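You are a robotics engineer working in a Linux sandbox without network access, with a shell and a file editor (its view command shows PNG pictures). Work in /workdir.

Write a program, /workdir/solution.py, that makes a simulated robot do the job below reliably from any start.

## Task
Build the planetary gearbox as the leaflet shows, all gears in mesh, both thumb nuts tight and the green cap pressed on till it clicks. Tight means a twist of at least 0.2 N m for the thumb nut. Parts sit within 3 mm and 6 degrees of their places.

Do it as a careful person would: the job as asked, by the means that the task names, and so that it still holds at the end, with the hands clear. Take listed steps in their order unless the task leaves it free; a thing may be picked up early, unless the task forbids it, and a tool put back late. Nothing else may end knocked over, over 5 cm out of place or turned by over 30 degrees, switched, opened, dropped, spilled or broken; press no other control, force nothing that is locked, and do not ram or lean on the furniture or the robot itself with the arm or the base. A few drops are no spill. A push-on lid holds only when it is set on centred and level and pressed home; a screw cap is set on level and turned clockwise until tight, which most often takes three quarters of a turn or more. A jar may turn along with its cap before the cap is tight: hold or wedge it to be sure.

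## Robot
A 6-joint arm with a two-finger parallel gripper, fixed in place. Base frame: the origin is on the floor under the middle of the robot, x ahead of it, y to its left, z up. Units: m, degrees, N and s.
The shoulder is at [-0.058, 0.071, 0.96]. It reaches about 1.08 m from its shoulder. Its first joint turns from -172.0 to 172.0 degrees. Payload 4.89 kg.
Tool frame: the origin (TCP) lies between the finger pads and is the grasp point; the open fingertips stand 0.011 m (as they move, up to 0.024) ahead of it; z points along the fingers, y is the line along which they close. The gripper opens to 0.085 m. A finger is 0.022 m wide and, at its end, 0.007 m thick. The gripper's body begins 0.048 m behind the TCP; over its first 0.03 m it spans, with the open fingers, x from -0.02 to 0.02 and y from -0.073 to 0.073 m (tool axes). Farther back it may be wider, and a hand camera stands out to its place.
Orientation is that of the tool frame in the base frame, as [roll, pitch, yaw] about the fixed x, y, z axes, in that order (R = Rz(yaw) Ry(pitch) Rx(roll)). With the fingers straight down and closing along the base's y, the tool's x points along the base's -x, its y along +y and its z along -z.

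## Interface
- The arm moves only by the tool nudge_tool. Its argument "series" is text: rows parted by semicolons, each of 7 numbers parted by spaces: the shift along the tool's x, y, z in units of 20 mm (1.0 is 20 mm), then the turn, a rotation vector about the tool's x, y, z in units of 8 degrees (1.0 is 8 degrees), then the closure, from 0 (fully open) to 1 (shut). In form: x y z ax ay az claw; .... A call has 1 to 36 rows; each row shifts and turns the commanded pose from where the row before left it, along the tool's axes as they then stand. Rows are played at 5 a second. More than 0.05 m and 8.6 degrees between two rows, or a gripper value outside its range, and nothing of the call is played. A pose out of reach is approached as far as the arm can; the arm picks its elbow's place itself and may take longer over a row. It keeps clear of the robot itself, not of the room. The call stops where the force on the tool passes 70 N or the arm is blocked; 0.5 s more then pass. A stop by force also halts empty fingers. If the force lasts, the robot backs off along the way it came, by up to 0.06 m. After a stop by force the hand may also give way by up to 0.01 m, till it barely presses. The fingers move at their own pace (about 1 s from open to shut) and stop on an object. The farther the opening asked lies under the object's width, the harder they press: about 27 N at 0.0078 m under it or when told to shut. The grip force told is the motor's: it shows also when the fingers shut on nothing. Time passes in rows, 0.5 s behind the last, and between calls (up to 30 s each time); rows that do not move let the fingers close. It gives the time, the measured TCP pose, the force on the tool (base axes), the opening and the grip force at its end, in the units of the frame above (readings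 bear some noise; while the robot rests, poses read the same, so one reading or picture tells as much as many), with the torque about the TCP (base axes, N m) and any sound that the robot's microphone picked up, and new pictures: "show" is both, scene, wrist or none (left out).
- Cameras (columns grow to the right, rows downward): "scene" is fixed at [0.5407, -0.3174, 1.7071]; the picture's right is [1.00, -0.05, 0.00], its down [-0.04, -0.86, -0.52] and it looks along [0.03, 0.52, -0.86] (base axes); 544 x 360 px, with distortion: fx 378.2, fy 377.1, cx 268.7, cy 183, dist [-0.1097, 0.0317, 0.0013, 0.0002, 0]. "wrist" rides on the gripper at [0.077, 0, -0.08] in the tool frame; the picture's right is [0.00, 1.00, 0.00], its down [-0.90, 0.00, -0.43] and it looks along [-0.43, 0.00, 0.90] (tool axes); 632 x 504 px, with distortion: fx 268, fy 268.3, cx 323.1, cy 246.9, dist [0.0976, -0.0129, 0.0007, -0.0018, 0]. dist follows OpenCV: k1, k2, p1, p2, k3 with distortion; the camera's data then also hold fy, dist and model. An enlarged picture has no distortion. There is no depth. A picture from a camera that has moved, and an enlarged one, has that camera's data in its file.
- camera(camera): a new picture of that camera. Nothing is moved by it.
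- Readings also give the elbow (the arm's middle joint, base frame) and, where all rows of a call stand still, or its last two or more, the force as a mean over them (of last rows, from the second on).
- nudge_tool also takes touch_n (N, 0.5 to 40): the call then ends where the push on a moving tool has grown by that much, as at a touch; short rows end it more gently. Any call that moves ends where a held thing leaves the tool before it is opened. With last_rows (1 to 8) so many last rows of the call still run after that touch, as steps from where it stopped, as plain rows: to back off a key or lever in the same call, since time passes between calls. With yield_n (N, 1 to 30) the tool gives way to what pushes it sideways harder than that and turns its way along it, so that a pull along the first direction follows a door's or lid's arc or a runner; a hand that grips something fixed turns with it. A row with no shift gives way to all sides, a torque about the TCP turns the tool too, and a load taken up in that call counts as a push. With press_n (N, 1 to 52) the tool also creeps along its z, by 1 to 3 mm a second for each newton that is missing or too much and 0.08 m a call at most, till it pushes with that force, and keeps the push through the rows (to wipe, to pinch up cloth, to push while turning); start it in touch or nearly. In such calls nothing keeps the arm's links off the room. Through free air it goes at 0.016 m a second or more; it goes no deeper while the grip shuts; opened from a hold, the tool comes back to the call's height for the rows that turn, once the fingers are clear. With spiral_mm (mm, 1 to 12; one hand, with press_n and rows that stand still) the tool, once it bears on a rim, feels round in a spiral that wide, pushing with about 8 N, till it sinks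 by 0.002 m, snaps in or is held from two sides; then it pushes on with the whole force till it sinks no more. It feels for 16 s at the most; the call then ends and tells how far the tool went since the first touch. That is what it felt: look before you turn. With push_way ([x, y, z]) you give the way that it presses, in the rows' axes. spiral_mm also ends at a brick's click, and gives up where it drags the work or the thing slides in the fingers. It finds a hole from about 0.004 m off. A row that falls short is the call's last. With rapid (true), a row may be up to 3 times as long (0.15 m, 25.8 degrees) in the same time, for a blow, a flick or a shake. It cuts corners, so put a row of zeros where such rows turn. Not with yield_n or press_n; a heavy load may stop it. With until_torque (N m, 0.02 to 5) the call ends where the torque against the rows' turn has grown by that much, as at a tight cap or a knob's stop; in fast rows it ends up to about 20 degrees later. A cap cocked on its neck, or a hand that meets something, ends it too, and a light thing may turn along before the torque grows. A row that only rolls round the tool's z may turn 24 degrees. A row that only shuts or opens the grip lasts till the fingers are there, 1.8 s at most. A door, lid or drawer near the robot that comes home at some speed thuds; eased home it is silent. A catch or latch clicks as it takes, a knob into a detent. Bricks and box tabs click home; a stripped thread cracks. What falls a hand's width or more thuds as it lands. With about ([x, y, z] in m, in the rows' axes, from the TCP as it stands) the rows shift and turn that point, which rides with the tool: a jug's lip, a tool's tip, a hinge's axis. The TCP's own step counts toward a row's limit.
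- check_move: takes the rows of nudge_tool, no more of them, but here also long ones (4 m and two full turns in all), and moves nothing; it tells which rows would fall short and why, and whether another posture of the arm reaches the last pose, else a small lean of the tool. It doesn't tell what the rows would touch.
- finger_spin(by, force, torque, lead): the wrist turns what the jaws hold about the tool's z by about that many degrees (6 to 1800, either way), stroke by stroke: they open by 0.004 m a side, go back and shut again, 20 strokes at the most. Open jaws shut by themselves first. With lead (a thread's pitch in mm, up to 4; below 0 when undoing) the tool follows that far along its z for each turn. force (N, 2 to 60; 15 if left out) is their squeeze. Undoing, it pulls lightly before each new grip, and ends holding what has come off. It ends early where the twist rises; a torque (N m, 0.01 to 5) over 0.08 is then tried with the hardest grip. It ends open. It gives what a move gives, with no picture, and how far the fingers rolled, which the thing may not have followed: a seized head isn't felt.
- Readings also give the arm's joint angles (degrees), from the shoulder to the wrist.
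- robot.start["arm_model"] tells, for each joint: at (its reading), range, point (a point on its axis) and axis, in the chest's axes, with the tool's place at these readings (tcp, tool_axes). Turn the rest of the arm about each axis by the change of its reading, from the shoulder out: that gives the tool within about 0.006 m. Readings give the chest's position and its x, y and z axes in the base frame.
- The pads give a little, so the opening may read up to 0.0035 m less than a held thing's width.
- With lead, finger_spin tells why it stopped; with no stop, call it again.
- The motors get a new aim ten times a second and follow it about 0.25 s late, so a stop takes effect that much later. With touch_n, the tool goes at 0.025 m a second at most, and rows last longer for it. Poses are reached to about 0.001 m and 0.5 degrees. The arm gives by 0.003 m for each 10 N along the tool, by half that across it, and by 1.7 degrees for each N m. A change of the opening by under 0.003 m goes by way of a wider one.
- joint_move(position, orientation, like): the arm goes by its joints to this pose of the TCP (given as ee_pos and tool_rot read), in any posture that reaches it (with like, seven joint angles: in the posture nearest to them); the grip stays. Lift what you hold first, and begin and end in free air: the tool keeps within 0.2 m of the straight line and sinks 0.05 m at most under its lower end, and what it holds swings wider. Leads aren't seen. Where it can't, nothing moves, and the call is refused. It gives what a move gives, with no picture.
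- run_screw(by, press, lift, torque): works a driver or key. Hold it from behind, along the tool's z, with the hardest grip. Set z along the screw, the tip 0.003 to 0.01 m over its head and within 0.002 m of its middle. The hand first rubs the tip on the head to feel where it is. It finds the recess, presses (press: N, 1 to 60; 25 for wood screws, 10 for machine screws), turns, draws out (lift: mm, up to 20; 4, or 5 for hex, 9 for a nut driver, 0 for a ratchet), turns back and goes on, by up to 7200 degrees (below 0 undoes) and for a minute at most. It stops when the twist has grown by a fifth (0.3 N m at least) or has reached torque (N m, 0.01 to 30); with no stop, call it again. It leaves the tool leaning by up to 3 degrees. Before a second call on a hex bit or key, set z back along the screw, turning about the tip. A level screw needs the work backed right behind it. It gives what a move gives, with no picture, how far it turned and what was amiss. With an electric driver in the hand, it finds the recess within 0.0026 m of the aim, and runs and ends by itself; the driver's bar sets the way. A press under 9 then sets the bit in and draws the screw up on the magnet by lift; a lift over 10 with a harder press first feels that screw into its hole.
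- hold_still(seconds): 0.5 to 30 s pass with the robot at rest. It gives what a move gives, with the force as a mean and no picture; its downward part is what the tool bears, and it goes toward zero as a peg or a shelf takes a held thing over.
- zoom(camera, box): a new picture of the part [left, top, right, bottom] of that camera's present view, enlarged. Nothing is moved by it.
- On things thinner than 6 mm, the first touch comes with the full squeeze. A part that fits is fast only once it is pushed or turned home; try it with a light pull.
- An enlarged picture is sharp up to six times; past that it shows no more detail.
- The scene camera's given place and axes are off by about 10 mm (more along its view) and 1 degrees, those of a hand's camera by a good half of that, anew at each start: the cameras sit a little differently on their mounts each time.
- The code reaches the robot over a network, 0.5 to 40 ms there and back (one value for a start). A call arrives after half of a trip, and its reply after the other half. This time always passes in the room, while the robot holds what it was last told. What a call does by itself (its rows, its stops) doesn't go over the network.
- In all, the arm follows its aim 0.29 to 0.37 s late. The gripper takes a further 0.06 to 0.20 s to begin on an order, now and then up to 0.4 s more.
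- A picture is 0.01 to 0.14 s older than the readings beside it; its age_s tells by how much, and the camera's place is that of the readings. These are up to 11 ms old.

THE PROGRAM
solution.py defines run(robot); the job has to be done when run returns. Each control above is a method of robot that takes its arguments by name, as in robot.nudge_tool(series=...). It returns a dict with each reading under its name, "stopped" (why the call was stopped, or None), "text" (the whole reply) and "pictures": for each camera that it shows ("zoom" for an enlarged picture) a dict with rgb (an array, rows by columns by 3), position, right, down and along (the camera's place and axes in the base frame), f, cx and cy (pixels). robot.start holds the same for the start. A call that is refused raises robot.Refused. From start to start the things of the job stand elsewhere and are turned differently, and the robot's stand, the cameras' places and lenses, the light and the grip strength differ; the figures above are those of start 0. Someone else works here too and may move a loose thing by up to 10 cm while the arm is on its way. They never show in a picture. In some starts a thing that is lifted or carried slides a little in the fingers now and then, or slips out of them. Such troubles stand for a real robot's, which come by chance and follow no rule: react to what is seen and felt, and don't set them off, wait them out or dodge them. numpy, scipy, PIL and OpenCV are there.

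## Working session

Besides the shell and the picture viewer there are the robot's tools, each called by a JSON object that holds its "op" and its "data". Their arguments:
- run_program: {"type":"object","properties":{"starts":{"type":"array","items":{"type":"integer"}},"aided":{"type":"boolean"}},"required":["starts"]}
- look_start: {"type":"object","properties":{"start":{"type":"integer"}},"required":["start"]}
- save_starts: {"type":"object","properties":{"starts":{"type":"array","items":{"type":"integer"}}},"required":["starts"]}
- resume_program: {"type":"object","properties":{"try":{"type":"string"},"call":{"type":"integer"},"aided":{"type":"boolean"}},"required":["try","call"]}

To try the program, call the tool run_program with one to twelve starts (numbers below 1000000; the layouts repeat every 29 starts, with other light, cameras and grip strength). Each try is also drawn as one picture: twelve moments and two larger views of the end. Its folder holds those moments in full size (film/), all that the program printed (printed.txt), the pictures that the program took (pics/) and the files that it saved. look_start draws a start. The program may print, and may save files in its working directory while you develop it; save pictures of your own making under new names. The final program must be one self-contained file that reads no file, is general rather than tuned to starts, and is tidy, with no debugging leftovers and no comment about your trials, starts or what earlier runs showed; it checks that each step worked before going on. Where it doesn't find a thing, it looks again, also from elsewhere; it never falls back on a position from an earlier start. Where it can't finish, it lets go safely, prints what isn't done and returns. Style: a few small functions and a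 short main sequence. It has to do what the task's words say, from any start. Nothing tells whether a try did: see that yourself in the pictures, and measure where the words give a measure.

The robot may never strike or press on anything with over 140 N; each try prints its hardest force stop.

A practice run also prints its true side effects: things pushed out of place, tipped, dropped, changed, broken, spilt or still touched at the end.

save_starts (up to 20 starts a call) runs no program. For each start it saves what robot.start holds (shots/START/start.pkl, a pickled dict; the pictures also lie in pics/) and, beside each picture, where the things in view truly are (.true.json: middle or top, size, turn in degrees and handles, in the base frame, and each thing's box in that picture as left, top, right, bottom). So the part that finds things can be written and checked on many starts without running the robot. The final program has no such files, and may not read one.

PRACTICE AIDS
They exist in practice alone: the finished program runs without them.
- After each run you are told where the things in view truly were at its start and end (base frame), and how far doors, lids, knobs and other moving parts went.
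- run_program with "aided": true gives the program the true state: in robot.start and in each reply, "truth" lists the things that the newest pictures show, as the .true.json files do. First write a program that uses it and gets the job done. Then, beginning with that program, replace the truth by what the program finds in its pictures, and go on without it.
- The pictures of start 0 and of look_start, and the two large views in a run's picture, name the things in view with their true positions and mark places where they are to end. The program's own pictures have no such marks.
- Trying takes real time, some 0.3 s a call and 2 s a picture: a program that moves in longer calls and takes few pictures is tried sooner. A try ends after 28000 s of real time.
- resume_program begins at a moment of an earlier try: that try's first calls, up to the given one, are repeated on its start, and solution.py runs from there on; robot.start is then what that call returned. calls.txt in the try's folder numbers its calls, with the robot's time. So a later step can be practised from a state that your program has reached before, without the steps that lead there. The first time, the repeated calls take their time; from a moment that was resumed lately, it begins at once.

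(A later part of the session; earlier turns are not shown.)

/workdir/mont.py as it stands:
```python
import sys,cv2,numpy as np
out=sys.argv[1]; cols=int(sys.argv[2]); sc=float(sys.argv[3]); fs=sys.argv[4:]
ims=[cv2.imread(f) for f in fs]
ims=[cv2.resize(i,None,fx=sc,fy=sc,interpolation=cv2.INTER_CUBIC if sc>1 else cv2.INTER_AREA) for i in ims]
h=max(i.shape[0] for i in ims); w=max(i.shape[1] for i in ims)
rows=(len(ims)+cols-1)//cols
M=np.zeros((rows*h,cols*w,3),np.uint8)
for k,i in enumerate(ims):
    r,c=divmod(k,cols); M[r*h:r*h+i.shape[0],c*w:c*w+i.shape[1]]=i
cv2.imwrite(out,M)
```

{"op": "run_program", "data": {"starts": [29,30,31,33,34,35,37,38,40,41,46,52]}}

```text
start 29: the program ran to its end; ended at 1082 s after 578 calls; force stops 0; side effects: none; picture: runs/043_start29/film.png
truly, at the start (base frame, m): gearbox base middle [0.613, 0.273, 0.785], turned -39.0 degrees; planet carrier middle [0.398, 0.587, 0.758], turned -120.0 degrees; short spacer middle [0.742, 0.35, 0.745], turned 7.0 degrees; short spacer middle [0.426, 0.229, 0.745], turned -129.0 degrees; ring gear middle [0.503, 0.477, 0.749], turned -45.0 degrees; planet gear middle [0.545, 0.631, 0.75], turned 22.0 degrees; planet gear middle [0.42, 0.359, 0.754], turned 158.0 degrees; planet gear middle [0.238, 0.366, 0.75], turned -2.0 degrees; sun gear middle [0.243, 0.522, 0.754], turned -86.0 degrees; planet carrier middle [0.793, -0.082, 0.758], turned -49.0 degrees; long spacer middle [0.723, -0.064, 0.753], turned 163.0 degrees; long spacer middle [0.823, 0.291, 0.749], turned 109.0 degrees; ring gear middle [0.817, 0.163, 0.749], turned -45.0 degrees; planet gear middle [0.904, -0.05, 0.75], turned 167.0 degrees; planet gear middle [0.667, 0.019, 0.754], turned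 -48.0 degrees; planet gear middle [1.031, 0.135, 0.75], turned -63.0 degrees
truly, at the end (base frame, m): gearbox base middle [0.613, 0.273, 0.785], turned -39.0 degrees; planet carrier middle [0.615, 0.266, 0.769], turned -160.0 degrees; ring gear middle [0.613, 0.273, 0.797], turned 141.0 degrees; planet gear middle [0.623, 0.245, 0.773], turned -84.0 degrees; planet gear middle [0.632, 0.296, 0.773], turned -173.0 degrees; planet gear middle [0.583, 0.278, 0.802], turned -23.0 degrees; sun gear middle [0.613, 0.273, 0.806], turned -160.0 degrees; planet carrier middle [0.618, 0.279, 0.798], turned -40.0 degrees; long spacer middle [0.558, 0.317, 0.783], turned 130.0 degrees; ring gear middle [0.613, 0.273, 0.768], turned -39.0 degrees; planet gear middle [0.623, 0.245, 0.802], turned 156.0 degrees; planet gear middle [0.583, 0.278, 0.773], turned -22.0 degrees; planet gear middle [0.632, 0.296, 0.802], turned -52.0 degrees; sun gear middle [0.613, 0.273, 0.777], turned 81.0 degrees; hand crank middle [0.615, 0.271, 0.828], turned -39.0 degrees; thumb nut middle [0.558, 0.317, 0.81], turned -93.0 degrees
Trying again: the planet has to be taken hold of anew
Trying again: the nut has to be taken hold of anew
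done

start 30: the program ran to its end; ended at 1224 s after 619 calls; force stops 0; side effects: none; picture: runs/043_start30/film.png
truly, at the start (base frame, m): gearbox base middle [0.674, 0.381, 0.785], turned 86.0 degrees; planet carrier middle [0.708, 0.725, 0.758], turned -90.0 degrees; short spacer middle [0.47, 0.404, 0.745], turned -96.0 degrees; short spacer middle [0.487, 0.66, 0.749], turned -68.0 degrees; ring gear middle [0.693, 0.582, 0.749], turned -90.0 degrees; planet gear middle [0.541, 0.417, 0.75], turned 103.0 degrees; planet gear middle [0.567, 0.514, 0.754], turned 86.0 degrees; planet gear middle [0.571, 0.677, 0.754], turned -104.0 degrees; sun gear middle [0.42, 0.712, 0.754], turned 166.0 degrees; planet carrier middle [0.601, -0.15, 0.754], turned 172.0 degrees; long spacer middle [0.773, 0.37, 0.749], turned -10.0 degrees; long spacer middle [0.465, 0.278, 0.749], turned 103.0 degrees; ring gear middle [0.688, 0.134, 0.749], turned -90.0 degrees; planet gear middle [0.499, 0.032, 0.754], turned -24.0 degrees; planet gear middle [0.649, 0.009, 0.754], turned -107.0 degrees; planet gear middle [0.592, 0.134, 0.754], turned -147.0 degrees
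truly, at the end (base frame, m): gearbox base middle [0.673, 0.381, 0.785], turned 86.0 degrees; planet carrier middle [0.67, 0.388, 0.769], turned 27.0 degrees; ring gear middle [0.673, 0.381, 0.768], turned -94.0 degrees; planet gear middle [0.657, 0.356, 0.773], turned 130.0 degrees; planet gear middle [0.703, 0.379, 0.773], turned 40.0 degrees; planet gear middle [0.66, 0.408, 0.802], turned -170.0 degrees; sun gear middle [0.673, 0.381, 0.777], turned 86.0 degrees; planet carrier middle [0.669, 0.375, 0.798], turned 147.0 degrees; long spacer middle [0.668, 0.311, 0.783], turned -12.0 degrees; long spacer middle [0.678, 0.451, 0.783], turned 90.0 degrees; ring gear middle [0.673, 0.381, 0.797], turned -94.0 degrees; planet gear middle [0.703, 0.379, 0.802], turned -110.0 degrees; planet gear middle [0.657, 0.356, 0.802], turned -79.0 degrees; planet gear middle [0.66, 0.408, 0.773], turned 160.0 degrees; sun gear middle [0.673, 0.381, 0.806], turned -94.0 degrees; hand crank middle [0.673, 0.377, 0.828], turned -94.0 degrees
Trying again: stopped in row 9: the held thing left the tool; the commanded pose is now the measured one
Trying again: the planet has to be taken hold of anew
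Trying again: the planet has to be taken hold of anew
Trying again: stopped in row 12: the held thing left the tool; the commanded pose is now the measured one
done

start 31: the program ran to its end; ended at 1039 s after 549 calls; force stops 0; side effects: none; picture: runs/043_start31/film.png
truly, at the start (base frame, m): gearbox base middle [0.597, 0.24, 0.785], turned -53.0 degrees; planet carrier middle [0.376, 0.553, 0.758], turned -45.0 degrees; short spacer middle [0.499, 0.168, 0.745], turned -17.0 degrees; short spacer middle [0.273, 0.244, 0.745], turned -72.0 degrees; ring gear middle [0.467, 0.442, 0.749], turned -45.0 degrees; planet gear middle [0.424, 0.179, 0.75], turned -9.0 degrees; planet gear middle [0.419, 0.289, 0.754], turned -129.0 degrees; planet gear middle [0.325, 0.305, 0.754], turned 98.0 degrees; sun gear middle [0.298, 0.482, 0.758], turned -45.0 degrees; planet carrier middle [0.952, -0.027, 0.754], turned -50.0 degrees; long spacer middle [0.69, 0.098, 0.753], turned 130.0 degrees; long spacer middle [0.647, 0.391, 0.749], turned -167.0 degrees; ring gear middle [0.781, 0.128, 0.749], turned -45.0 degrees; planet gear middle [0.49, 0.082, 0.75], turned 140.0 degrees; planet gear middle [0.691, -0.036, 0.754], turned 71.0 degrees; planet gear middle [0.668, -0.134, 0.75], turned -153.0 degrees
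truly, at the end (base frame, m): gearbox base middle [0.597, 0.24, 0.785], turned -53.0 degrees; planet carrier middle [0.602, 0.245, 0.769], turned -54.0 degrees; ring gear middle [0.597, 0.24, 0.797], turned -53.0 degrees; planet gear middle [0.6, 0.211, 0.773], turned -98.0 degrees; planet gear middle [0.569, 0.253, 0.773], turned -157.0 degrees; planet gear middle [0.569, 0.252, 0.802], turned 81.0 degrees; sun gear middle [0.596, 0.24, 0.806], turned -112.0 degrees; planet carrier middle [0.602, 0.245, 0.798], turned -52.0 degrees; long spacer middle [0.554, 0.296, 0.783], turned 142.0 degrees; long spacer middle [0.638, 0.185, 0.783], turned -154.0 degrees; ring gear middle [0.596, 0.241, 0.768], turned -53.0 degrees; planet gear middle [0.62, 0.258, 0.773], turned 173.0 degrees; planet gear middle [0.601, 0.211, 0.802], turned 142.0 degrees; planet gear middle [0.62, 0.259, 0.802], turned -129.0 degrees; sun gear middle [0.597, 0.241, 0.777], turned 67.0 degrees; hand crank middle [0.598, 0.237, 0.828], turned -52.0 degrees
done

start 33: the program ran to its end; ended at 1048 s after 560 calls; force stops 0; side effects: none; picture: runs/043_start33/film.png
truly, at the start (base frame, m): gearbox base middle [0.41, 0.212, 0.785], turned 159.0 degrees; planet carrier middle [0.268, 0.599, 0.758], turned -45.0 degrees; short spacer middle [0.407, 0.036, 0.745], turned -127.0 degrees; short spacer middle [0.225, 0.463, 0.749], turned -43.0 degrees; ring gear middle [0.36, 0.488, 0.749], turned -45.0 degrees; planet gear middle [0.58, 0.353, 0.75], turned 129.0 degrees; planet gear middle [0.486, 0.373, 0.75], turned -98.0 degrees; planet gear middle [0.109, 0.345, 0.75], turned 153.0 degrees; sun gear middle [0.208, 0.416, 0.758], turned -104.0 degrees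; planet carrier middle [0.902, 0.151, 0.754], turned 31.0 degrees; long spacer middle [0.496, 0.085, 0.753], turned -86.0 degrees; long spacer middle [0.679, -0.088, 0.753], turned 125.0 degrees; ring gear middle [0.675, 0.163, 0.749], turned -45.0 degrees; planet gear middle [0.654, -0.022, 0.754], turned -107.0 degrees; planet gear middle [0.476, -0.02, 0.75], turned 163.0 degrees; planet gear middle [0.539, 0.031, 0.754], turned -38.0 degrees
truly, at the end (base frame, m): gearbox base middle [0.41, 0.211, 0.785], turned 159.0 degrees; planet carrier middle [0.414, 0.205, 0.769], turned -141.0 degrees; ring gear middle [0.409, 0.211, 0.797], turned -21.0 degrees; planet gear middle [0.38, 0.207, 0.773], turned 112.0 degrees; planet gear middle [0.42, 0.239, 0.773], turned -67.0 degrees; planet gear middle [0.428, 0.188, 0.802], turned 82.0 degrees; sun gear middle [0.409, 0.212, 0.806], turned -141.0 degrees; planet carrier middle [0.402, 0.21, 0.798], turned 100.0 degrees; long spacer middle [0.475, 0.186, 0.783], turned -51.0 degrees; ring gear middle [0.409, 0.211, 0.768], turned -22.0 degrees; planet gear middle [0.42, 0.239, 0.802], turned -66.0 degrees; planet gear middle [0.38, 0.206, 0.802], turned -156.0 degrees; planet gear middle [0.429, 0.188, 0.773], turned -68.0 degrees; sun gear middle [0.41, 0.211, 0.777], turned -81.0 degrees; hand crank middle [0.413, 0.21, 0.828], turned -21.0 degrees; thumb nut middle [0.475, 0.186, 0.81], turned -174.0 degrees
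Trying again: the carrier is no longer where it was
done

start 34: the program ran to its end; ended at 1039 s after 559 calls; force stops 0; side effects: none; picture: runs/043_start34/film.png
truly, at the start (base frame, m): gearbox base middle [0.625, 0.362, 0.785], turned -45.0 degrees; planet carrier middle [0.342, 0.607, 0.758], turned 137.0 degrees; short spacer middle [0.418, 0.294, 0.745], turned 73.0 degrees; short spacer middle [0.533, 0.253, 0.745], turned 125.0 degrees; ring gear middle [0.493, 0.571, 0.749], turned -43.0 degrees; planet gear middle [0.41, 0.521, 0.754], turned -136.0 degrees; planet gear middle [0.384, 0.368, 0.754], turned 49.0 degrees; planet gear middle [0.65, 0.504, 0.75], turned -45.0 degrees; sun gear middle [0.212, 0.431, 0.754], turned 170.0 degrees; planet carrier middle [0.809, 0.056, 0.758], turned 110.0 degrees; long spacer middle [0.601, 0.247, 0.749], turned 98.0 degrees; long spacer middle [0.882, -0.056, 0.749], turned -92.0 degrees; ring gear middle [0.8, 0.219, 0.749], turned -41.0 degrees; planet gear middle [0.757, 0.371, 0.75], turned 42.0 degrees; planet gear middle [0.705, 0.452, 0.75], turned 152.0 degrees; planet gear middle [0.763, -0.038, 0.754], turned -81.0 degrees
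truly, at the end (base frame, m): gearbox base middle [0.625, 0.362, 0.785], turned -45.0 degrees; planet carrier middle [0.618, 0.364, 0.798], turned 76.0 degrees; ring gear middle [0.625, 0.362, 0.797], turned -45.0 degrees; planet gear middle [0.596, 0.369, 0.802], turned -151.0 degrees; planet gear middle [0.646, 0.383, 0.802], turned 28.0 degrees; planet gear middle [0.646, 0.383, 0.773], turned -31.0 degrees; sun gear middle [0.625, 0.362, 0.806], turned 137.0 degrees; planet carrier middle [0.627, 0.355, 0.769], turned -164.0 degrees; long spacer middle [0.674, 0.313, 0.783], turned 133.0 degrees; ring gear middle [0.625, 0.362, 0.768], turned -45.0 degrees; planet gear middle [0.633, 0.333, 0.773], turned 119.0 degrees; planet gear middle [0.596, 0.369, 0.773], turned 119.0 degrees; planet gear middle [0.633, 0.333, 0.802], turned -91.0 degrees; sun gear middle [0.625, 0.362, 0.777], turned -164.0 degrees; hand crank middle [0.627, 0.36, 0.828], turned -44.0 degrees; thumb nut middle [0.674, 0.312, 0.81], turned -177.0 degrees
Trying again: the carrier is no longer where it was
done

start 35: the program ran to its end; ended at 1134 s after 547 calls; force stops 0; side effects: gb nut0 on the floor; picture: runs/043_start35/film.png
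truly, at the start (base frame, m): gearbox base middle [0.585, 0.317, 0.785], turned -45.0 degrees; planet carrier middle [0.376, 0.624, 0.758], turned -45.0 degrees; short spacer middle [0.374, 0.261, 0.745], turned 179.0 degrees; short spacer middle [0.726, 0.382, 0.745], turned 26.0 degrees; ring gear middle [0.467, 0.513, 0.749], turned -45.0 degrees; planet gear middle [0.316, 0.558, 0.754], turned 176.0 degrees; planet gear middle [0.644, 0.442, 0.75], turned 106.0 degrees; planet gear middle [0.413, 0.412, 0.754], turned 144.0 degrees; sun gear middle [0.254, 0.53, 0.758], turned 71.0 degrees; planet carrier middle [0.854, 0.151, 0.758], turned -162.0 degrees; long spacer middle [0.411, 0.28, 0.749], turned -71.0 degrees; long spacer middle [0.403, 0.219, 0.749], turned -44.0 degrees; ring gear middle [0.759, 0.025, 0.749], turned -83.0 degrees; planet gear middle [0.493, 0.221, 0.75], turned 52.0 degrees; planet gear middle [0.655, -0.061, 0.75], turned -145.0 degrees; planet gear middle [0.456, 0.175, 0.75], turned -7.0 degrees
truly, at the end (base frame, m): gearbox base middle [0.586, 0.317, 0.785], turned -45.0 degrees; planet carrier middle [0.592, 0.322, 0.798], turned -45.0 degrees; short spacer middle [0.536, 0.366, 0.757], turned -104.0 degrees; ring gear middle [0.586, 0.317, 0.768], turned -45.0 degrees; planet gear middle [0.594, 0.288, 0.802], turned -178.0 degrees; planet gear middle [0.607, 0.339, 0.773], turned 120.0 degrees; planet gear middle [0.557, 0.325, 0.802], turned 121.0 degrees; sun gear middle [0.586, 0.317, 0.806], turned 75.0 degrees; planet carrier middle [0.591, 0.323, 0.769], turned -45.0 degrees; long spacer middle [0.636, 0.268, 0.783], turned -9.0 degrees; long spacer middle [0.536, 0.366, 0.783], turned -5.0 degrees; ring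 gear middle [0.586, 0.317, 0.797], turned -45.0 degrees; planet gear middle [0.594, 0.288, 0.773], turned -30.0 degrees; planet gear middle [0.607, 0.338, 0.802], turned -89.0 degrees; planet gear middle [0.557, 0.325, 0.773], turned -29.0 degrees; sun gear middle [0.586, 0.317, 0.777], turned -165.0 degrees
Trying again: stopped in row 8: the held thing left the tool; the commanded pose is now the measured one
FAILED Hopeless('no nut is to be found')

start 37: the program ran to its end; ended at 1069 s after 573 calls; force stops 0; side effects: none; picture: runs/043_start37/film.png
truly, at the start (base frame, m): gearbox base middle [0.621, 0.352, 0.785], turned -45.0 degrees; planet carrier middle [0.54, 0.69, 0.754], turned -36.0 degrees; short spacer middle [0.451, 0.679, 0.749], turned 57.0 degrees; short spacer middle [0.479, 0.454, 0.749], turned -2.0 degrees; ring gear middle [0.506, 0.563, 0.749], turned -46.0 degrees; planet gear middle [0.519, 0.309, 0.75], turned -146.0 degrees; planet gear middle [0.387, 0.464, 0.754], turned -32.0 degrees; planet gear middle [0.455, 0.288, 0.75], turned 17.0 degrees; sun gear middle [0.389, 0.671, 0.758], turned 117.0 degrees; planet carrier middle [0.965, -0.004, 0.754], turned -179.0 degrees; long spacer middle [0.472, 0.211, 0.749], turned -131.0 degrees; long spacer middle [0.698, -0.022, 0.749], turned 34.0 degrees; ring gear middle [0.817, 0.234, 0.749], turned -45.0 degrees; planet gear middle [0.563, 0.202, 0.75], turned -76.0 degrees; planet gear middle [0.71, 0.173, 0.754], turned 160.0 degrees; planet gear middle [0.707, 0.447, 0.75], turned -23.0 degrees
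truly, at the end (base frame, m): gearbox base middle [0.621, 0.352, 0.785], turned -45.0 degrees; planet carrier middle [0.626, 0.357, 0.769], turned -45.0 degrees; ring gear middle [0.621, 0.352, 0.797], turned -45.0 degrees; planet gear middle [0.592, 0.36, 0.773], turned -178.0 degrees; planet gear middle [0.592, 0.36, 0.802], turned -58.0 degrees; planet gear middle [0.628, 0.323, 0.802], turned 62.0 degrees; sun gear middle [0.621, 0.352, 0.806], turned 134.0 degrees; planet carrier middle [0.626, 0.357, 0.798], turned -46.0 degrees; long spacer middle [0.671, 0.303, 0.783], turned -104.0 degrees; long spacer middle [0.571, 0.401, 0.783], turned 25.0 degrees; ring gear middle [0.621, 0.352, 0.768], turned -44.0 degrees; planet gear middle [0.642, 0.373, 0.773], turned -59.0 degrees; planet gear middle [0.642, 0.373, 0.802], turned -180.0 degrees; planet gear middle [0.629, 0.323, 0.773], turned 61.0 degrees; sun gear middle [0.621, 0.352, 0.777], turned 135.0 degrees; hand crank middle [0.623, 0.35, 0.828], turned -46.0 degrees
Trying again: the fingers did not get hold of the carrier
Trying again: the carrier has to be taken hold of anew
done

start 38: the program ran to its end; ended at 1153 s after 588 calls; force stops 0; side effects: none; picture: runs/043_start38/film.png
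truly, at the start (base frame, m): gearbox base middle [0.656, 0.246, 0.785], turned -45.0 degrees; planet carrier middle [0.452, 0.314, 0.758], turned -138.0 degrees; short spacer middle [0.325, 0.282, 0.745], turned 141.0 degrees; short spacer middle [0.64, 0.586, 0.745], turned 90.0 degrees; ring gear middle [0.538, 0.442, 0.749], turned -45.0 degrees; planet gear middle [0.569, 0.169, 0.75], turned 135.0 degrees; planet gear middle [0.488, 0.15, 0.75], turned 135.0 degrees; planet gear middle [0.259, 0.48, 0.75], turned 54.0 degrees; sun gear middle [0.41, 0.484, 0.758], turned 64.0 degrees; planet carrier middle [1.06, 0.002, 0.754], turned 33.0 degrees; long spacer middle [0.605, 0.115, 0.749], turned 138.0 degrees; long spacer middle [0.768, -0.051, 0.753], turned -157.0 degrees; ring gear middle [0.832, 0.131, 0.749], turned -33.0 degrees; planet gear middle [0.534, 0.218, 0.75], turned 21.0 degrees; planet gear middle [0.706, 0.346, 0.75], turned -59.0 degrees; planet gear middle [0.847, -0.087, 0.754], turned -122.0 degrees
truly, at the end (base frame, m): gearbox base middle [0.656, 0.246, 0.785], turned -45.0 degrees; short spacer middle [0.607, 0.296, 0.757], turned -125.0 degrees; ring gear middle [0.656, 0.245, 0.797], turned -46.0 degrees; planet gear middle [0.677, 0.267, 0.773], turned 179.0 degrees; planet gear middle [0.627, 0.254, 0.802], turned 151.0 degrees; planet gear middle [0.678, 0.266, 0.802], turned 1.0 degrees; sun gear middle [0.434, 0.473, 0.757], turned -67.0 degrees; planet carrier middle [0.649, 0.248, 0.798], turned 73.0 degrees; long spacer middle [0.607, 0.296, 0.783], turned -147.0 degrees; ring gear middle [0.656, 0.246, 0.768], turned -45.0 degrees; planet gear middle [0.627, 0.253, 0.773], turned 29.0 degrees; planet gear middle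 [0.664, 0.217, 0.773], turned -151.0 degrees; planet gear middle [0.663, 0.217, 0.802], turned -151.0 degrees; sun gear middle [0.656, 0.246, 0.777], turned 15.0 degrees; hand crank middle [0.359, 0.381, 0.759], turned -90.0 degrees; thumb nut middle [0.523, 0.102, 0.747], turned 36.0 degrees
Trying again: the short spacer has to be taken hold of anew
Trying again: the planet is no longer where it was
Trying again: the carrier has to be taken hold of anew
Trying again: stopped in row 7: the held thing left the tool; the commanded pose is now the measured one
Trying again: the sun has to be taken hold of anew
Trying again: stopped in row 8: the held thing left the tool; the commanded pose is now the measured one
FAILED Hopeless('no sun is to be found')

start 40: the program ran to its end; ended at 1045 s after 565 calls; force stops 0; side effects: none; picture: runs/043_start40/film.png
truly, at the start (base frame, m): gearbox base middle [0.636, 0.293, 0.785], turned 131.0 degrees; planet carrier middle [0.35, 0.543, 0.758], turned -4.0 degrees; short spacer middle [0.212, 0.434, 0.749], turned 101.0 degrees; short spacer middle [0.385, 0.163, 0.745], turned -70.0 degrees; ring gear middle [0.467, 0.442, 0.749], turned -45.0 degrees; planet gear middle [0.51, 0.202, 0.75], turned 153.0 degrees; planet gear middle [0.297, 0.375, 0.754], turned -27.0 degrees; planet gear middle [0.378, 0.321, 0.754], turned 59.0 degrees; sun gear middle [0.473, 0.59, 0.754], turned -129.0 degrees; planet carrier middle [0.753, -0.084, 0.758], turned 142.0 degrees; long spacer middle [0.898, -0.086, 0.749], turned -102.0 degrees; long spacer middle [0.679, -0.143, 0.749], turned -167.0 degrees; ring gear middle [0.781, 0.128, 0.749], turned -45.0 degrees; planet gear middle [0.478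, 0.056, 0.75], turned -179.0 degrees; planet gear middle [0.649, 0.034, 0.754], turned -81.0 degrees; planet gear middle [0.537, 0.097, 0.75], turned 119.0 degrees
truly, at the end (base frame, m): gearbox base middle [0.636, 0.292, 0.785], turned 131.0 degrees; planet carrier middle [0.642, 0.298, 0.769], turned -49.0 degrees; ring gear middle [0.636, 0.292, 0.797], turned -49.0 degrees; planet gear middle [0.608, 0.303, 0.773], turned 146.0 degrees; planet gear middle [0.659, 0.312, 0.802], turned -35.0 degrees; planet gear middle [0.608, 0.302, 0.802], turned 56.0 degrees; sun gear middle [0.636, 0.293, 0.777], turned -169.0 degrees; planet carrier middle [0.638, 0.285, 0.798], turned -168.0 degrees; long spacer middle [0.681, 0.239, 0.783], turned 176.0 degrees; ring gear middle [0.636, 0.293, 0.768], turned -49.0 degrees; planet gear middle [0.642, 0.263, 0.802], turned -95.0 degrees; planet gear middle [0.659, 0.312, 0.773], turned -34.0 degrees; planet gear middle [0.642, 0.263, 0.773], turned -154.0 degrees; sun gear middle [0.636, 0.293, 0.806], turned 131.0 degrees; hand crank middle [0.639, 0.289, 0.828], turned -48.0 degrees; thumb nut middle [0.59, 0.346, 0.81], turned -174.0 degrees
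Trying again: the carrier is no longer where it was
Trying again: the fingers did not get hold of the crank
done

start 41: the program ran to its end; ended at 1304 s after 591 calls; force stops 0; side effects: none; picture: runs/043_start41/film.png
truly, at the start (base frame, m): gearbox base middle [0.544, 0.339, 0.785], turned 127.0 degrees; planet carrier middle [0.376, 0.695, 0.758], turned -45.0 degrees; short spacer middle [0.259, 0.504, 0.749], turned -15.0 degrees; short spacer middle [0.255, 0.554, 0.749], turned -19.0 degrees; ring gear middle [0.467, 0.583, 0.749], turned -45.0 degrees; planet gear middle [0.433, 0.448, 0.754], turned 172.0 degrees; planet gear middle [0.541, 0.707, 0.75], turned -37.0 degrees; planet gear middle [0.284, 0.357, 0.75], turned 24.0 degrees; sun gear middle [0.333, 0.558, 0.758], turned 127.0 degrees; planet carrier middle [0.738, 0.029, 0.758], turned 175.0 degrees; long spacer middle [0.491, 0.224, 0.749], turned 81.0 degrees; long spacer middle [0.659, 0.076, 0.753], turned -169.0 degrees; ring gear middle [0.777, 0.276, 0.749], turned -44.0 degrees; planet gear middle [0.948, 0.078, 0.75], turned -109.0 degrees; planet gear middle [0.779, 0.119, 0.754], turned -122.0 degrees; planet gear middle [0.608, 0.134, 0.754], turned -40.0 degrees
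truly, at the end (base frame, m): gearbox base middle [0.543, 0.338, 0.785], turned 127.0 degrees; planet carrier middle [0.549, 0.343, 0.798], turned -52.0 degrees; ring gear middle [0.543, 0.339, 0.797], turned -53.0 degrees; planet gear middle [0.568, 0.356, 0.773], turned 172.0 degrees; planet gear middle [0.516, 0.35, 0.802], turned -69.0 degrees; planet gear middle [0.516, 0.35, 0.773], turned -38.0 degrees; sun gear middle [0.543, 0.339, 0.777], turned 127.0 degrees; planet carrier middle [0.537, 0.341, 0.769], turned 66.0 degrees; long spacer middle [0.585, 0.282, 0.783], turned 109.0 degrees; ring gear middle [0.543, 0.339, 0.768], turned -53.0 degrees; planet gear middle [0.547, 0.309, 0.802], turned -40.0 degrees; planet gear middle [0.547, 0.309, 0.773], turned -39.0 degrees; planet gear middle [0.567, 0.357, 0.802], turned -9.0 degrees; sun gear middle [0.544, 0.339, 0.806], turned 127.0 degrees; hand crank middle [0.546, 0.336, 0.828], turned -53.0 degrees; thumb nut middle [0.502, 0.395, 0.81], turned 6.0 degrees
Trying again: the planet is no longer where it was
done

start 46: the program ran to its end; ended at 992 s after 551 calls; force stops 0; side effects: none; picture: runs/043_start46/film.png
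truly, at the start (base frame, m): gearbox base middle [0.55, 0.259, 0.785], turned 26.0 degrees; planet carrier middle [0.306, 0.553, 0.758], turned -45.0 degrees; short spacer middle [0.505, 0.098, 0.745], turned 161.0 degrees; short spacer middle [0.362, 0.097, 0.745], turned -70.0 degrees; ring gear middle [0.369, 0.438, 0.749], turned -149.0 degrees; planet gear middle [0.397, 0.185, 0.75], turned -14.0 degrees; planet gear middle [0.335, 0.147, 0.75], turned -150.0 degrees; planet gear middle [0.285, 0.179, 0.75], turned -111.0 degrees; sun gear middle [0.205, 0.33, 0.758], turned 18.0 degrees; planet carrier middle [0.822, 0.037, 0.758], turned -45.0 degrees; long spacer middle [0.654, 0.021, 0.753], turned 92.0 degrees; long spacer middle [0.485, -0.025, 0.749], turned -143.0 degrees; ring gear middle [0.711, 0.128, 0.749], turned -45.0 degrees; planet gear middle [0.857, 0.192, 0.75], turned 86.0 degrees; planet gear middle [0.894, -0.072, 0.75], turned 131.0 degrees; planet gear middle [0.702, 0.006, 0.754], turned -45.0 degrees
truly, at the end (base frame, m): gearbox base middle [0.55, 0.259, 0.785], turned 26.0 degrees; planet carrier middle [0.554, 0.265, 0.798], turned -35.0 degrees; ring gear middle [0.55, 0.259, 0.797], turned -154.0 degrees; planet gear middle [0.52, 0.261, 0.773], turned -19.0 degrees; planet gear middle [0.563, 0.232, 0.773], turned 160.0 degrees; planet gear middle [0.567, 0.284, 0.773], turned -79.0 degrees; sun gear middle [0.55, 0.259, 0.777], turned -35.0 degrees; planet carrier middle [0.554, 0.265, 0.769], turned -35.0 degrees; long spacer middle [0.487, 0.229, 0.783], turned 98.0 degrees; ring gear middle [0.55, 0.259, 0.768], turned -155.0 degrees; planet gear middle [0.563, 0.232, 0.802], turned 41.0 degrees; planet gear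 middle [0.567, 0.284, 0.802], turned 162.0 degrees; planet gear middle [0.52, 0.261, 0.802], turned -18.0 degrees; sun gear middle [0.55, 0.259, 0.806], turned 145.0 degrees; hand crank middle [0.547, 0.257, 0.828], turned -155.0 degrees; thumb nut middle [0.487, 0.229, 0.81], turned 2.0 degrees
done

start 52: the program ran to its end; ended at 1056 s after 588 calls; force stops 0; side effects: none; picture: runs/043_start52/film.png
truly, at the start (base frame, m): gearbox base middle [0.572, 0.322, 0.785], turned -154.0 degrees; planet carrier middle [0.376, 0.624, 0.758], turned -45.0 degrees; short spacer middle [0.369, 0.42, 0.749], turned 118.0 degrees; short spacer middle [0.39, 0.197, 0.745], turned -7.0 degrees; ring gear middle [0.467, 0.513, 0.749], turned -45.0 degrees; planet gear middle [0.471, 0.699, 0.75], turned -18.0 degrees; planet gear middle [0.269, 0.618, 0.75], turned -120.0 degrees; planet gear middle [0.238, 0.503, 0.754], turned 82.0 degrees; sun gear middle [0.234, 0.354, 0.754], turned 129.0 degrees; planet carrier middle [0.999, 0.046, 0.754], turned -22.0 degrees; long spacer middle [0.607, 0.47, 0.749], turned -156.0 degrees; long spacer middle [0.778, -0.142, 0.749], turned 49.0 degrees; ring gear middle [0.781, 0.199, 0.749], turned -45.0 degrees; planet gear middle [0.58, 0.102, 0.754], turned 159.0 degrees; planet gear middle [0.509, 0.176, 0.75], turned -30.0 degrees; planet gear middle [0.656, 0.024, 0.754], turned 137.0 degrees
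truly, at the end (base frame, m): gearbox base middle [0.572, 0.323, 0.785], turned -153.0 degrees; planet carrier middle [0.576, 0.329, 0.769], turned -34.0 degrees; ring gear middle [0.572, 0.323, 0.768], turned 27.0 degrees; planet gear middle [0.586, 0.296, 0.802], turned -109.0 degrees; planet gear middle [0.588, 0.348, 0.802], turned -168.0 degrees; planet gear middle [0.542, 0.324, 0.802], turned 42.0 degrees; sun gear middle [0.572, 0.323, 0.806], turned 87.0 degrees; planet carrier middle [0.576, 0.329, 0.798], turned -32.0 degrees; long spacer middle [0.509, 0.291, 0.783], turned -159.0 degrees; ring gear middle [0.572, 0.323, 0.797], turned 27.0 degrees; planet gear middle [0.585, 0.296, 0.773], turned 103.0 degrees; planet gear middle [0.542, 0.325, 0.773], turned -19.0 degrees; planet gear middle [0.589, 0.348, 0.773], turned -167.0 degrees; sun gear middle [0.572, 0.323, 0.777], turned 147.0 degrees; hand crank middle [0.569, 0.321, 0.828], turned -153.0 degrees; thumb nut middle [0.634, 0.354, 0.81], turned -37.0 degrees
Trying again: the short spacer is no longer where it was
Trying again: stopped in row 8: the held thing left the tool; the commanded pose is now the measured one
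done
```

```bash
cd /workdir; cat lg.sh; grep -h TURNED runs/043*/log.txt | cut -c1-110 | head -30; awk '/=== step 15/,0' runs/043_start38/log.txt | cut -c1-190 | head -70
```

```text
#!/bin/bash
d=runs/$1; [ -d "$d" -a -n "$1" ] || d=$(ls -d runs/$1* | tail -1)
sed 's/np.float64//g;s/np.int64//g;s/  */ /g;s/\[ /[/g;s/ \]/]/g;s/nudge_tool/nt/g;s/stopped in row/row/;s/the force on the tool changed by as much as was asked/touch/;s/it sank and bears again, or is held from two sides/sank/' $d/log.txt
[ 407.2 c224]  TURNED -3.98 3.98 -0.03 [0.0, 0.9, 0.4] [0.03, 0.03, 0.0]
[ 736.5 c426]  TURNED -5.11 5.11 0.06 [-0.5, 0.4, 0.1] [0.01, 0.06, 0.02]
[ 414.6 c222]  TURNED 2.67 -2.67 0.05 [0.4, 1.7, 0.0] [0.01, 0.02, -0.05]
[ 924.1 c484]  TURNED 1.59 -1.59 -0.04 [0.8, 0.6, -0.9] [0.02, -0.01, 0.0]
[ 431.4 c224]  TURNED -4.07 4.07 -0.22 [-0.1, -1.0, -0.1] [0.0, 0.0, 0.0]
[ 730.5 c411]  TURNED 7.61 -7.61 0.19 [0.1, 2.5, -0.3] [0.06, 0.0, 0.0]
[ 439.9 c235]  TURNED 7.13 -7.13 0.07 [0.7, -2.0, -0.9] [-0.07, -0.02, -0.03]
[ 744.5 c425]  TURNED 3.82 -3.82 -0.22 [0.4, 0.2, -0.3] [-0.01, 0.03, -0.02]
[ 431.4 c237]  TURNED 3.02 -3.02 0.12 [-1.9, 0.2, -0.2] [0.0, 0.04, -0.02]
[ 735.2 c424]  TURNED 6.59 -6.59 0.15 [0.8, -0.1, 0.0] [-0.01, 0.04, 0.01]
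[ 399.2 c224]  TURNED -0.9 0.9 0.09 [1.0, 0.8, -0.8] [0.0, 0.0, -0.01]
[ 680.6 c411]  TURNED -3.07 3.07 -0.07 [-0.4, -0.1, 0.1] [0.0, 0.0, 0.0]
[ 458.1 c249]  TURNED -1.01 1.01 -0.22 [-0.3, -0.8, -0.1] [-0.08, 0.01, 0.01]
[ 762.2 c438]  TURNED -8.68 8.68 -0.12 [-2.8, -0.6, 0.8] [0.01, 0.07, -0.01]
[ 497.1 c256]  TURNED 1.82 -1.82 -0.06 [0.9, -0.6, 0.4] [0.0, -0.03, 0.04]
[ 424.1 c231]  TURNED -0.89 0.89 -0.14 [1.0, 0.2, 0.1] [0.02, 0.02, -0.01]
[ 717.0 c418]  TURNED 2.54 -2.54 0.03 [0.0, 0.1, 1.0] [0.02, 0.01, 0.03]
[ 445.9 c238]  TURNED -0.32 0.32 -0.32 [-0.4, -0.3, 0.1] [0.0, 0.0, 0.01]
[1007.6 c454]  TURNED 2.93 -2.93 0.1 [0.5, 0.0, -0.6] [-0.07, 0.01, -0.01]
[ 403.9 c229]  TURNED -0.0 0.0 -0.08 [0.0, 0.8, -0.2] [-0.04, 0.01, 0.0]
[ 698.8 c416]  TURNED -2.83 2.83 0.03 [0.6, 0.1, 0.2] [0.01, 0.02, -0.03]
[ 420.5 c247]  TURNED -5.97 5.97 0.0 [-0.2, 0.9, 2.2] [0.06, 0.04, -0.06]
[ 708.9 c434]  TURNED 1.56 -1.56 0.17 [-1.2, -0.9, -1.2] [-0.03, 0.01, 0.0]
[ 784.1 c436] === step 15 ('sun', 0, 53) real 1308.36 cpu 142.62
[ 786.0 c438]   base [-0.09  0.17  0.    0.    0.   -0.02] 0.77
[ 786.0 c439]   seen ring [-0.34  0.19  0.26  0.06  0.09 -0.2 ] 0.82
[ 786.0 c440]   seen carrier [-0.03  0.03 -0.05  0.46  0.1  -0.86] 0.69
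[ 786.0 c441]   seen planet [ 0.05 -0.32 -0.7  -0.05 -0.02 -1.03] 0.89
[ 786.0 c442]   seen planet [ 0.23  0.34 -0.62 -0.01 -0.05 -3.23] 0.86
[ 786.0 c443]   seen planet [ 0.36  0.07 -0.55 -0.08 -0.03 -1.7 ] 0.85
[ 794.4 c445] examine sun [409.31 483.68 756.46] 0:0.81/200 177:0.31/-65 113:0.24/-127 112:0.24/-128
[ 794.4 c445]  grips 1 [0.]
[ 797.7 c447]  second look [-0.19  0.11  0.7   0.    0.   -0.  ] 0.89 grip [   0.     0.    22.5   -0.    -0.  -150. ] tilt 0.0 z 4.19
[ 802.3 c450]  gripped 16.1 15.6 [-0.2, -0.3, -0.4] err [-0.02  0.09  0.05  0.2   0.1  -0.09]
[ 802.3 c451]   ! nudge_tool stopped in row 7: the held thing left the tool None [0.7, -0.6, 0.0]
[ 804.3 c451] TROUBLE stopped in row 7: the held thing left the tool; the commanded pose is now the measured one
[ 804.3 c451]  LOST sun [465.58 431.13 843.15]
[ 807.6 c453]   base [ 0.05 -0.31  0.    0.    0.    0.05] 0.76
[ 807.6 c454]   seen ring [-0.36  0.16  0.18  0.01  0.12 -0.03] 0.8
[ 807.6 c455]   seen carrier [-0.06 -0.05 -0.3   0.45  0.28 -0.1 ] 0.68
[ 807.6 c456]   seen planet [ 0.03 -0.43 -0.73 -0.1  -0.07 -0.23] 0.89
[ 807.6 c457]   seen planet [ 0.32  0.36 -0.67 -0.04 -0.1  -0.23] 0.85
[ 807.6 c458]   seen planet [ 0.37  0.07 -0.61 -0.06 -0.06 -0.22] 0.87
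[ 814.9 c460] examine sun [465.64 431.04 756.46] 0:0.00/-252
[ 819.3 c463]   patch sun [422.32 463.96 760.87] 116.0 0.45
[ 819.3 c463]  known sun 0.45[422 464 761]
[ 826.7 c465] examine sun [424.55 451.21 756.46] 116:0.44/-9 116:0.41/-22 179:0.17/-128 0:0.18/-154
[ 829.8 c467]  twice 115:0.46 115:0.44 175:0.15 1:0.16
[ 829.8 c467]  twice 115:0.46 109:0.29 115:0.21 120:0.22 116:0.42 117:0.26 114:0.25 111:0.33 108:0.32 113:0.24 118:0.24 123:0.26 119:0.30 115:0.24 114:0.41 110:0.29 110:0.29 165:0.14 173:0.1
[ 829.8 c467]  grips 83 [358. 355. 353. 363. 367. 366. 361. 377. 376. 357. 372. 382. 361. 379.]
[ 839.8 c469]  second look [ 0.23  0.52  0.11 -0.12  0.08  0.12] 0.45 grip [ -0.04  -0.04  -2.73  25.86 -62.42  39.81] tilt 49.18 z 23.6
[ 845.6 c472]  gripped 34.5 14.0 [1.2, 0.6, 0.0] err [ 0.62  0.52 -1.01 -0.05 -0.25 -0.19]
[ 845.6 c472] TROUBLE the sun has to be taken hold of anew
[ 845.6 c473]   ! nudge_tool stopped in row 8: the held thing left the tool None [0.5, -0.1, -0.2]
[ 847.8 c473] TROUBLE stopped in row 8: the held thing left the tool; the commanded pose is now the measured one
[ 847.8 c473]  LOST sun [461.14 404.77 860.37]
[ 851.5 c475]   base [-0.02 -0.    0.    0.    0.   -0.01] 0.78
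[ 851.5 c476]   seen ring [-0.32  0.15  0.31  0.04  0.05  0.03] 0.81
[ 851.5 c477]   seen carrier [-0.01  0.02 -0.13  0.49  0.36 -0.01] 0.68
[ 851.5 c478]   seen planet [ 0.04 -0.33 -0.61 -0.06 -0.01 -0.01] 0.9
[ 851.5 c479]   seen planet [ 0.25  0.43 -0.53 -0.04 -0.03  0.01] 0.86
[ 851.5 c480]   seen planet [ 0.3   0.12 -0.48 -0.09  0.01 -0.  ] 0.86
[ 858.8 c482] examine sun [457.66 391.87 756.46] 0:0.00/-254
[ 863.4 c485]   patch sun [446.28 476.09 760.17] 116.01 0.45
[ 863.4 c485]  known sun 0.45[446 476 760]
[ 871.9 c487] examine sun [433.51 473.99 756.46] 116:0.44/-3 116:0.42/-16 177:0.18/-126 0:0.16/-166
[ 875.1 c489]  twice 116:0.43 116:0.42 169:0.14 6:0.15
[ 875.1 c489]  twice 116:0.43 110:0.21 117:0.23 117:0.41 126:0.22 114:0.21 105:0.28 98:0.20 104:0.23 105:0.23 112:0.21 119:0.25 118:0.35 123:0.22 111:0.20 102:0.23 96:0.24 162:0.12 166:0.12 
[ 884.1 c492]   patch sun [447.22 475.81 761.16] 115.85 0.47
[ 884.1 c492]  known sun
[ 893.1 c495]   patch sun [842.53   8.29 770.82] 177.06 0.25
[ 902.2 c498]   patch sun [1147.69   57.02  761.14] 114.78 0.29
[ 902.2 c499]   patch sun [845.15   3.83 770.89] 179.25 0.26
[ 911.3 c502]   patch sun [842.65  -0.2  770.68] 178.6 0.22
[ 919.4 c505]   patch sun [524.27  99.59 771.41] 176.9 0.26
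[ 928.6 c508]   patch sun [525.44  93.13 761.59] 109.88 0.21
[ 928.6 c509]   patch sun [446.68 477.34 760.38] 116.09 0.51
[ 939.2 c512]   patch sun [447.59 477.2  761.75] 116.19 0.49
[ 946.3 c515]   patch sun [447.29 475.87 760.49] 115.92 0.46
[ 954.0 c518]   patch sun [445.57 475.85 760.96] 115.76 0.37
[ 954.0 c518]  known sun 0.51[447 477 760]
[ 962.8 c520] examine sun [433.94 475.16 756.46] 116:0.45/-2 116:0.42/-16 176:0.18/-124 0:0.16/-167
[ 966.0 c522]  twice 116:0.43 116:0.42 170:0.14 6:0.15
[ 966.0 c522]  twice 116:0.41 110:0.20 118:0.22 116:0.41 125:0.22 114:0.21 105:0.28 97:0.20 103:0.21 103:0.21 112:0.21 119:0.25 117:0.37 122:0.20 112:0.20 102:0.24 96:0.26 167:0.12 171:0.10 
[ 975.1 c525]   patch sun [446.94 475.51 761.24] 115.82 0.47
[ 975.1 c525]  known sun
[ 984.5 c528]   patch sun [1120.52  467.34  741.76] 0.0 0.32
[ 984.5 c529]   patch sun [1141.92   54.41  760.1 ] 110.72 0.29
[ 984.5 c530]   patch sun [951.75 411.52 761.37] 114.94 0.32
[ 984.5 c531]   patch sun [844.44   7.9  771.56] 179.24 0.22
[1004.4 c536]   patch sun [1146.44   55.25  761.88] 116.69 0.18
[1011.8 c539]   patch sun [842.48   4.57 771.29] 177.59 0.24
[1026.7 c544]   patch sun [447.05 476.09 759.98] 116.02 0.51
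```

```bash
cd /workdir && awk '/=== step 16/,0' runs/043_start35/log.txt | grep -v stroke | cut -c1-190 | head -50
```

```text
[ 686.1 c416] === step 16 ('nut', 0, 63) real 1221.24 cpu 111.41
[ 688.3 c418]   base [-0.03  0.08  0.    0.    0.    0.06] 0.67
[ 688.3 c419]   seen ring [-0.32  0.18  0.17 -0.02 -0.06 -0.  ] 0.78
[ 691.5 c421] examine nut [446.8  248.87 749.02] 0:0.75/58 32:0.58/29 176:0.54/24 88:0.28/-41
[ 691.5 c421]  grips 15 [18. 31. 11. 42. 14. 32. 33. 16. 46. 16. 38. 26. 39. 19.]
[ 696.7 c423]  second look [ 0.35  0.03 -0.18  0.    0.    0.26] 0.76 grip [  0.    0.    4.5   0.    0.  135. ] tilt 0.0 z 0.5
[ 701.3 c426]  gripped 25.9 11.4 [-0.6, -0.5, -0.5] err [-0.29  0.15  0.88  0.1   0.    0.22]
[ 707.4 c428]   hold [-0.71 -0.49  0.  ] [-0.    0.    0.16] 0.76 25.9
[ 711.2 c431]  entry err [ 0.14  0.31  0.31  0.   -0.3   0.18] [0.4, 0.3, -1.7] roll 122.65
[ 712.6 c433]   ! nudge_tool stopped in row 5: the force on the tool changed by as much as was asked None [-0.9, -0.3, 0.9]
[ 714.1 c433]  lowered [ 0.37 -0.02  5.81 -0.3  -0.    0.18] [-0.9, -0.3, 0.9] 25.9
[ 719.7 c434]  started 807.63 [5.4, 1.4, 4.2] [-0.05, -0.16, 0.02]
[ 769.9 c450]   ! nudge_tool stopped in row 12: the torque grew by the amount asked None [0.1, 2.2, 0.3]
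[ 773.2 c451]   ! finger_spin the twist at the wrist rose to the torque asked for None [0.7, -0.2, 0.3]
[ 785.4 c451]  spin 9.0 the twist at the wrist rose to the torque asked for
[ 787.8 c454]   seen nut [ 1.57 -1.2  -2.52 -2.9  -0.08 -3.87] 0.82
[ 789.0 c455] === step 17 ('nut', 180, 63) real 1479.68 cpu 116.17
[ 792.2 c457]   base [0.32 0.18 0.   0.   0.   0.33] 0.73
[ 792.2 c458]   seen ring [-0.13  0.15  0.16  0.07 -0.19  0.08] 0.76
[ 797.2 c460] examine nut [179.91 430.34 749.02] 0:0.79/68 176:0.55/27 35:0.48/8 90:0.29/-35
[ 797.2 c460]  grips 135 [ 28. 105.  79.  90.  86.  70.  70.  89.  93.  85. 111.  36. 111.  89.]
[ 802.1 c462]  second look [-0.04  0.1   0.04  0.    0.    0.38] 0.73 grip [   0.     0.     4.5   -0.    -0.  -135. ] tilt 0.0 z 0.73
[ 806.6 c465]  gripped 25.7 11.8 [0.3, -1.4, 0.1] err [-0.05 -0.61 -0.25 -0.1  -0.1   0.08]
[ 806.6 c466]   ! nudge_tool stopped in row 8: the held thing left the tool thud, thud, thud, thud [2.3, -0.5, 0.0]
[ 809.0 c466] TROUBLE stopped in row 8: the held thing left the tool; the commanded pose is now the measured one
[ 809.0 c466]  LOST nut [271.01 414.45 843.26]
[ 812.6 c468]   base [-0.14  0.5   0.    0.    0.   -0.01] 0.72
[ 812.6 c469]   seen ring [-0.27  0.21  0.32  0.08 -0.29  0.03] 0.74
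[ 816.8 c471] examine nut [271.04 414.42 749.02] 0:0.00/-90
[ 820.2 c473]  known nut
[ 827.9 c476]   patch nut [876.24 505.57 741.92] 0.0 0.0
[ 827.9 c477]   patch nut [793.79 426.83 755.94] 178.05 0.29
[ 827.9 c478]   patch nut [640.01 273.1  816.67] 29.77 0.52
[ 844.7 c481]   patch nut [1067.6   105.8   746.68] 44.23 0.28
[ 858.1 c486]   patch nut [660.81 297.79 746.92] 0.0 0.0
[ 858.1 c487]   patch nut [601.12 349.65 776.92] 0.0 0.0
[ 858.1 c488]   patch nut [588.66 308.97 827.23] 35.5 0.36
[ 912.1 c497]   patch nut [661.49 245.74 746.92] 0.0 0.0
[ 912.1 c498]   patch nut [601.89 302.72 786.92] 0.0 0.0
[ 912.1 c498]  known nut
[ 933.5 c501]   patch nut [1072.76  105.16  746.49] 43.56 0.29
[ 933.5 c502]   patch nut [965.53 472.52 747.22] 44.86 0.52
[ 933.5 c503]   patch nut [845.92 364.27 756.18] 174.27 0.21
[ 933.5 c504]   patch nut [785.33 431.29 741.92] 0.0 0.0
[ 961.7 c513]   patch nut [661.79 271.13 776.92] 0.0 0.0
[ 961.7 c514]   patch nut [584.51 318.6  822.03] 0.0 0.3
[ 998.8 c519]   patch nut [665.28 635.88 741.92] 0.0 0.0
[1005.4 c522]   patch nut [879.17 451.15 741.92] 0.0 0.0
[1005.4 c523]   patch nut [633.85 243.5  776.92] 0.0 0.0
[1005.4 c524]   patch nut [586.66 317.72 826.3 ] 176.8 0.4
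```

```bash
cd /workdir && ls runs/043_start38/o04[6-9]*; python3 mont.py v/m.png 3 0.9 runs/043_start38/o0467* runs/043_start38/o0489* runs/043_start38/o0522*; grep -B2 -A1 "held thing left the tool [Nt]" runs/0{21,27,30,41,43}*/log.txt | grep "! \|gripped" | cut -c1-150
```

```text
runs/043_start38/o0460_loc_sun.jpg
runs/043_start38/o0467_loc_sun.jpg
runs/043_start38/o0476_seen_ring.jpg
runs/043_start38/o0477_seen_carrier.jpg
runs/043_start38/o0478_seen_planet.jpg
runs/043_start38/o0479_seen_planet.jpg
runs/043_start38/o0480_seen_planet.jpg
runs/043_start38/o0482_loc_sun.jpg
runs/043_start38/o0489_loc_sun.jpg
runs/021_start0/log.txt:[ 295.2 c140]   ! nudge_tool stopped in row 21: the held thing left the tool None [-0.8, -0.2, 2.3]
runs/021_start4/log.txt:[ 292.8 c126]   ! nudge_tool stopped in row 7: the held thing left the tool None [1.6, 0.7, -2.5]
runs/027_start14/log.txt-[ 940.3 c465]  gripped 18.0 41.7 [1.1, -1.2, -0.4] err [-0.25  0.11  0.21  0.02  0.   -0.22]
runs/027_start14/log.txt:[ 940.3 c466]   ! nudge_tool stopped in row 8: the held thing left the tool thud, thud [-1.5, -2.7, 0.0]
runs/027_start18/log.txt-[ 668.6 c375]  gripped 24.7 25.5 [-0.8, -0.3, 0.0] err [ 0.84  0.48  0.57  0.1  -0.2  -0.19]
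runs/027_start18/log.txt:[ 668.6 c376]   ! nudge_tool stopped in row 9: the held thing left the tool None [-0.2, -0.3, -0.1]
runs/030_start26/log.txt-[ 310.3 c163]  gripped 16.4 12.5 [-0.6, -0.3, 0.2] err [ 0.08  0.1  -0.28 -0.2  -0.1   0.2 ]
runs/030_start26/log.txt:[ 310.3 c164]   ! nudge_tool stopped in row 7: the held thing left the tool None [0.9, -0.5, 1.2]
runs/030_start32/log.txt-[ 364.0 c184]  gripped 16.2 12.1 [0.0, 0.6, 0.6] err [-1.17 -0.13  0.2  -0.    0.2   0.15]
runs/030_start32/log.txt:[ 364.0 c185]   ! nudge_tool stopped in row 8: the held thing left the tool thud [-0.9, 0.2, -0.2]
runs/030_start44/log.txt-[ 385.5 c212]  gripped 16.2 20.2 [1.1, 0.9, 0.8] err [-0.78 -0.15 -0.32  0.2   0.    0.16]
runs/030_start44/log.txt:[ 385.5 c213]   ! nudge_tool stopped in row 9: the held thing left the tool None [-0.8, -1.4, 0.6]
runs/041_start10/log.txt-[ 237.4 c120]  gripped 19.9 18.2 [0.3, 0.9, -0.3] err [-0.12 -0.05 -0.13  0.   -0.2   0.1 ]
runs/041_start10/log.txt:[ 237.4 c121]   ! nudge_tool stopped in row 9: the held thing left the tool None [1.6, 0.2, 0.5]
runs/041_start10/log.txt-[ 711.1 c402]  gripped 16.6 11.8 [0.1, 0.4, 0.5] err [ 0.07 -0.25 -0.19 -0.   -0.2  -0.1 ]
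runs/041_start10/log.txt:[ 711.1 c403]   ! nudge_tool stopped in row 11: the held thing left the tool None [-0.7, 0.5, 0.0]
runs/041_start14/log.txt-[ 979.4 c544]  gripped 25.3 16.2 [0.0, 0.2, -0.1] err [-0.35 -0.13 -0.   -0.2  -0.    0.02]
runs/041_start14/log.txt:[ 979.4 c545]   ! nudge_tool stopped in row 8: the held thing left the tool None [-0.1, 0.1, -0.4]
runs/041_start28/log.txt-[1026.3 c625]  gripped 25.9 20.9 [0.6, 0.2, 0.1] err [ 0.03  0.14 -0.03 -0.1  -0.2   0.06]
runs/041_start28/log.txt:[1026.3 c626]   ! nudge_tool stopped in row 9: the held thing left the tool None [0.7, 1.7, 0.7]
runs/043_start30/log.txt-[ 686.3 c377]  gripped 16.2 13.8 [0.3, -0.8, -1.2] err [-0.75 -0.27  0.39 -0.    0.   -0.07]
runs/043_start30/log.txt:[ 686.3 c378]   ! nudge_tool stopped in row 9: the held thing left the tool None [-0.2, -1.3, 0.5]
runs/043_start30/log.txt-[ 873.5 c456]  gripped 15.9 17.3 [0.0, 0.2, 0.2] err [-0.49  0.42  0.02 -0.   -0.    0.02]
runs/043_start30/log.txt:[ 873.5 c457]   ! nudge_tool stopped in row 12: the held thing left the tool thud [0.4, 1.9, 0.6]
runs/043_start35/log.txt-[ 806.6 c465]  gripped 25.7 11.8 [0.3, -1.4, 0.1] err [-0.05 -0.61 -0.25 -0.1  -0.1   0.08]
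runs/043_start35/log.txt:[ 806.6 c466]   ! nudge_tool stopped in row 8: the held thing left the tool thud, thud, thud, thud [2.3, -0.5, 0.0]
runs/043_start38/log.txt-[ 802.3 c450]  gripped 16.1 15.6 [-0.2, -0.3, -0.4] err [-0.02  0.09  0.05  0.2   0.1  -0.09]
runs/043_start38/log.txt:[ 802.3 c451]   ! nudge_tool stopped in row 7: the held thing left the tool None [0.7, -0.6, 0.0]
runs/043_start38/log.txt-[ 845.6 c472]  gripped 34.5 14.0 [1.2, 0.6, 0.0] err [ 0.62  0.52 -1.01 -0.05 -0.25 -0.19]
runs/043_start38/log.txt:[ 845.6 c473]   ! nudge_tool stopped in row 8: the held thing left the tool None [0.5, -0.1, -0.2]
runs/043_start52/log.txt-[ 947.7 c530]  gripped 17.9 13.8 [-0.6, 0.6, 0.3] err [-1.51 -0.25  1.28  0.02  0.1   0.1 ]
runs/043_start52/log.txt:[ 947.7 c531]   ! nudge_tool stopped in row 8: the held thing left the tool None [1.5, 0.3, -1.2]
```

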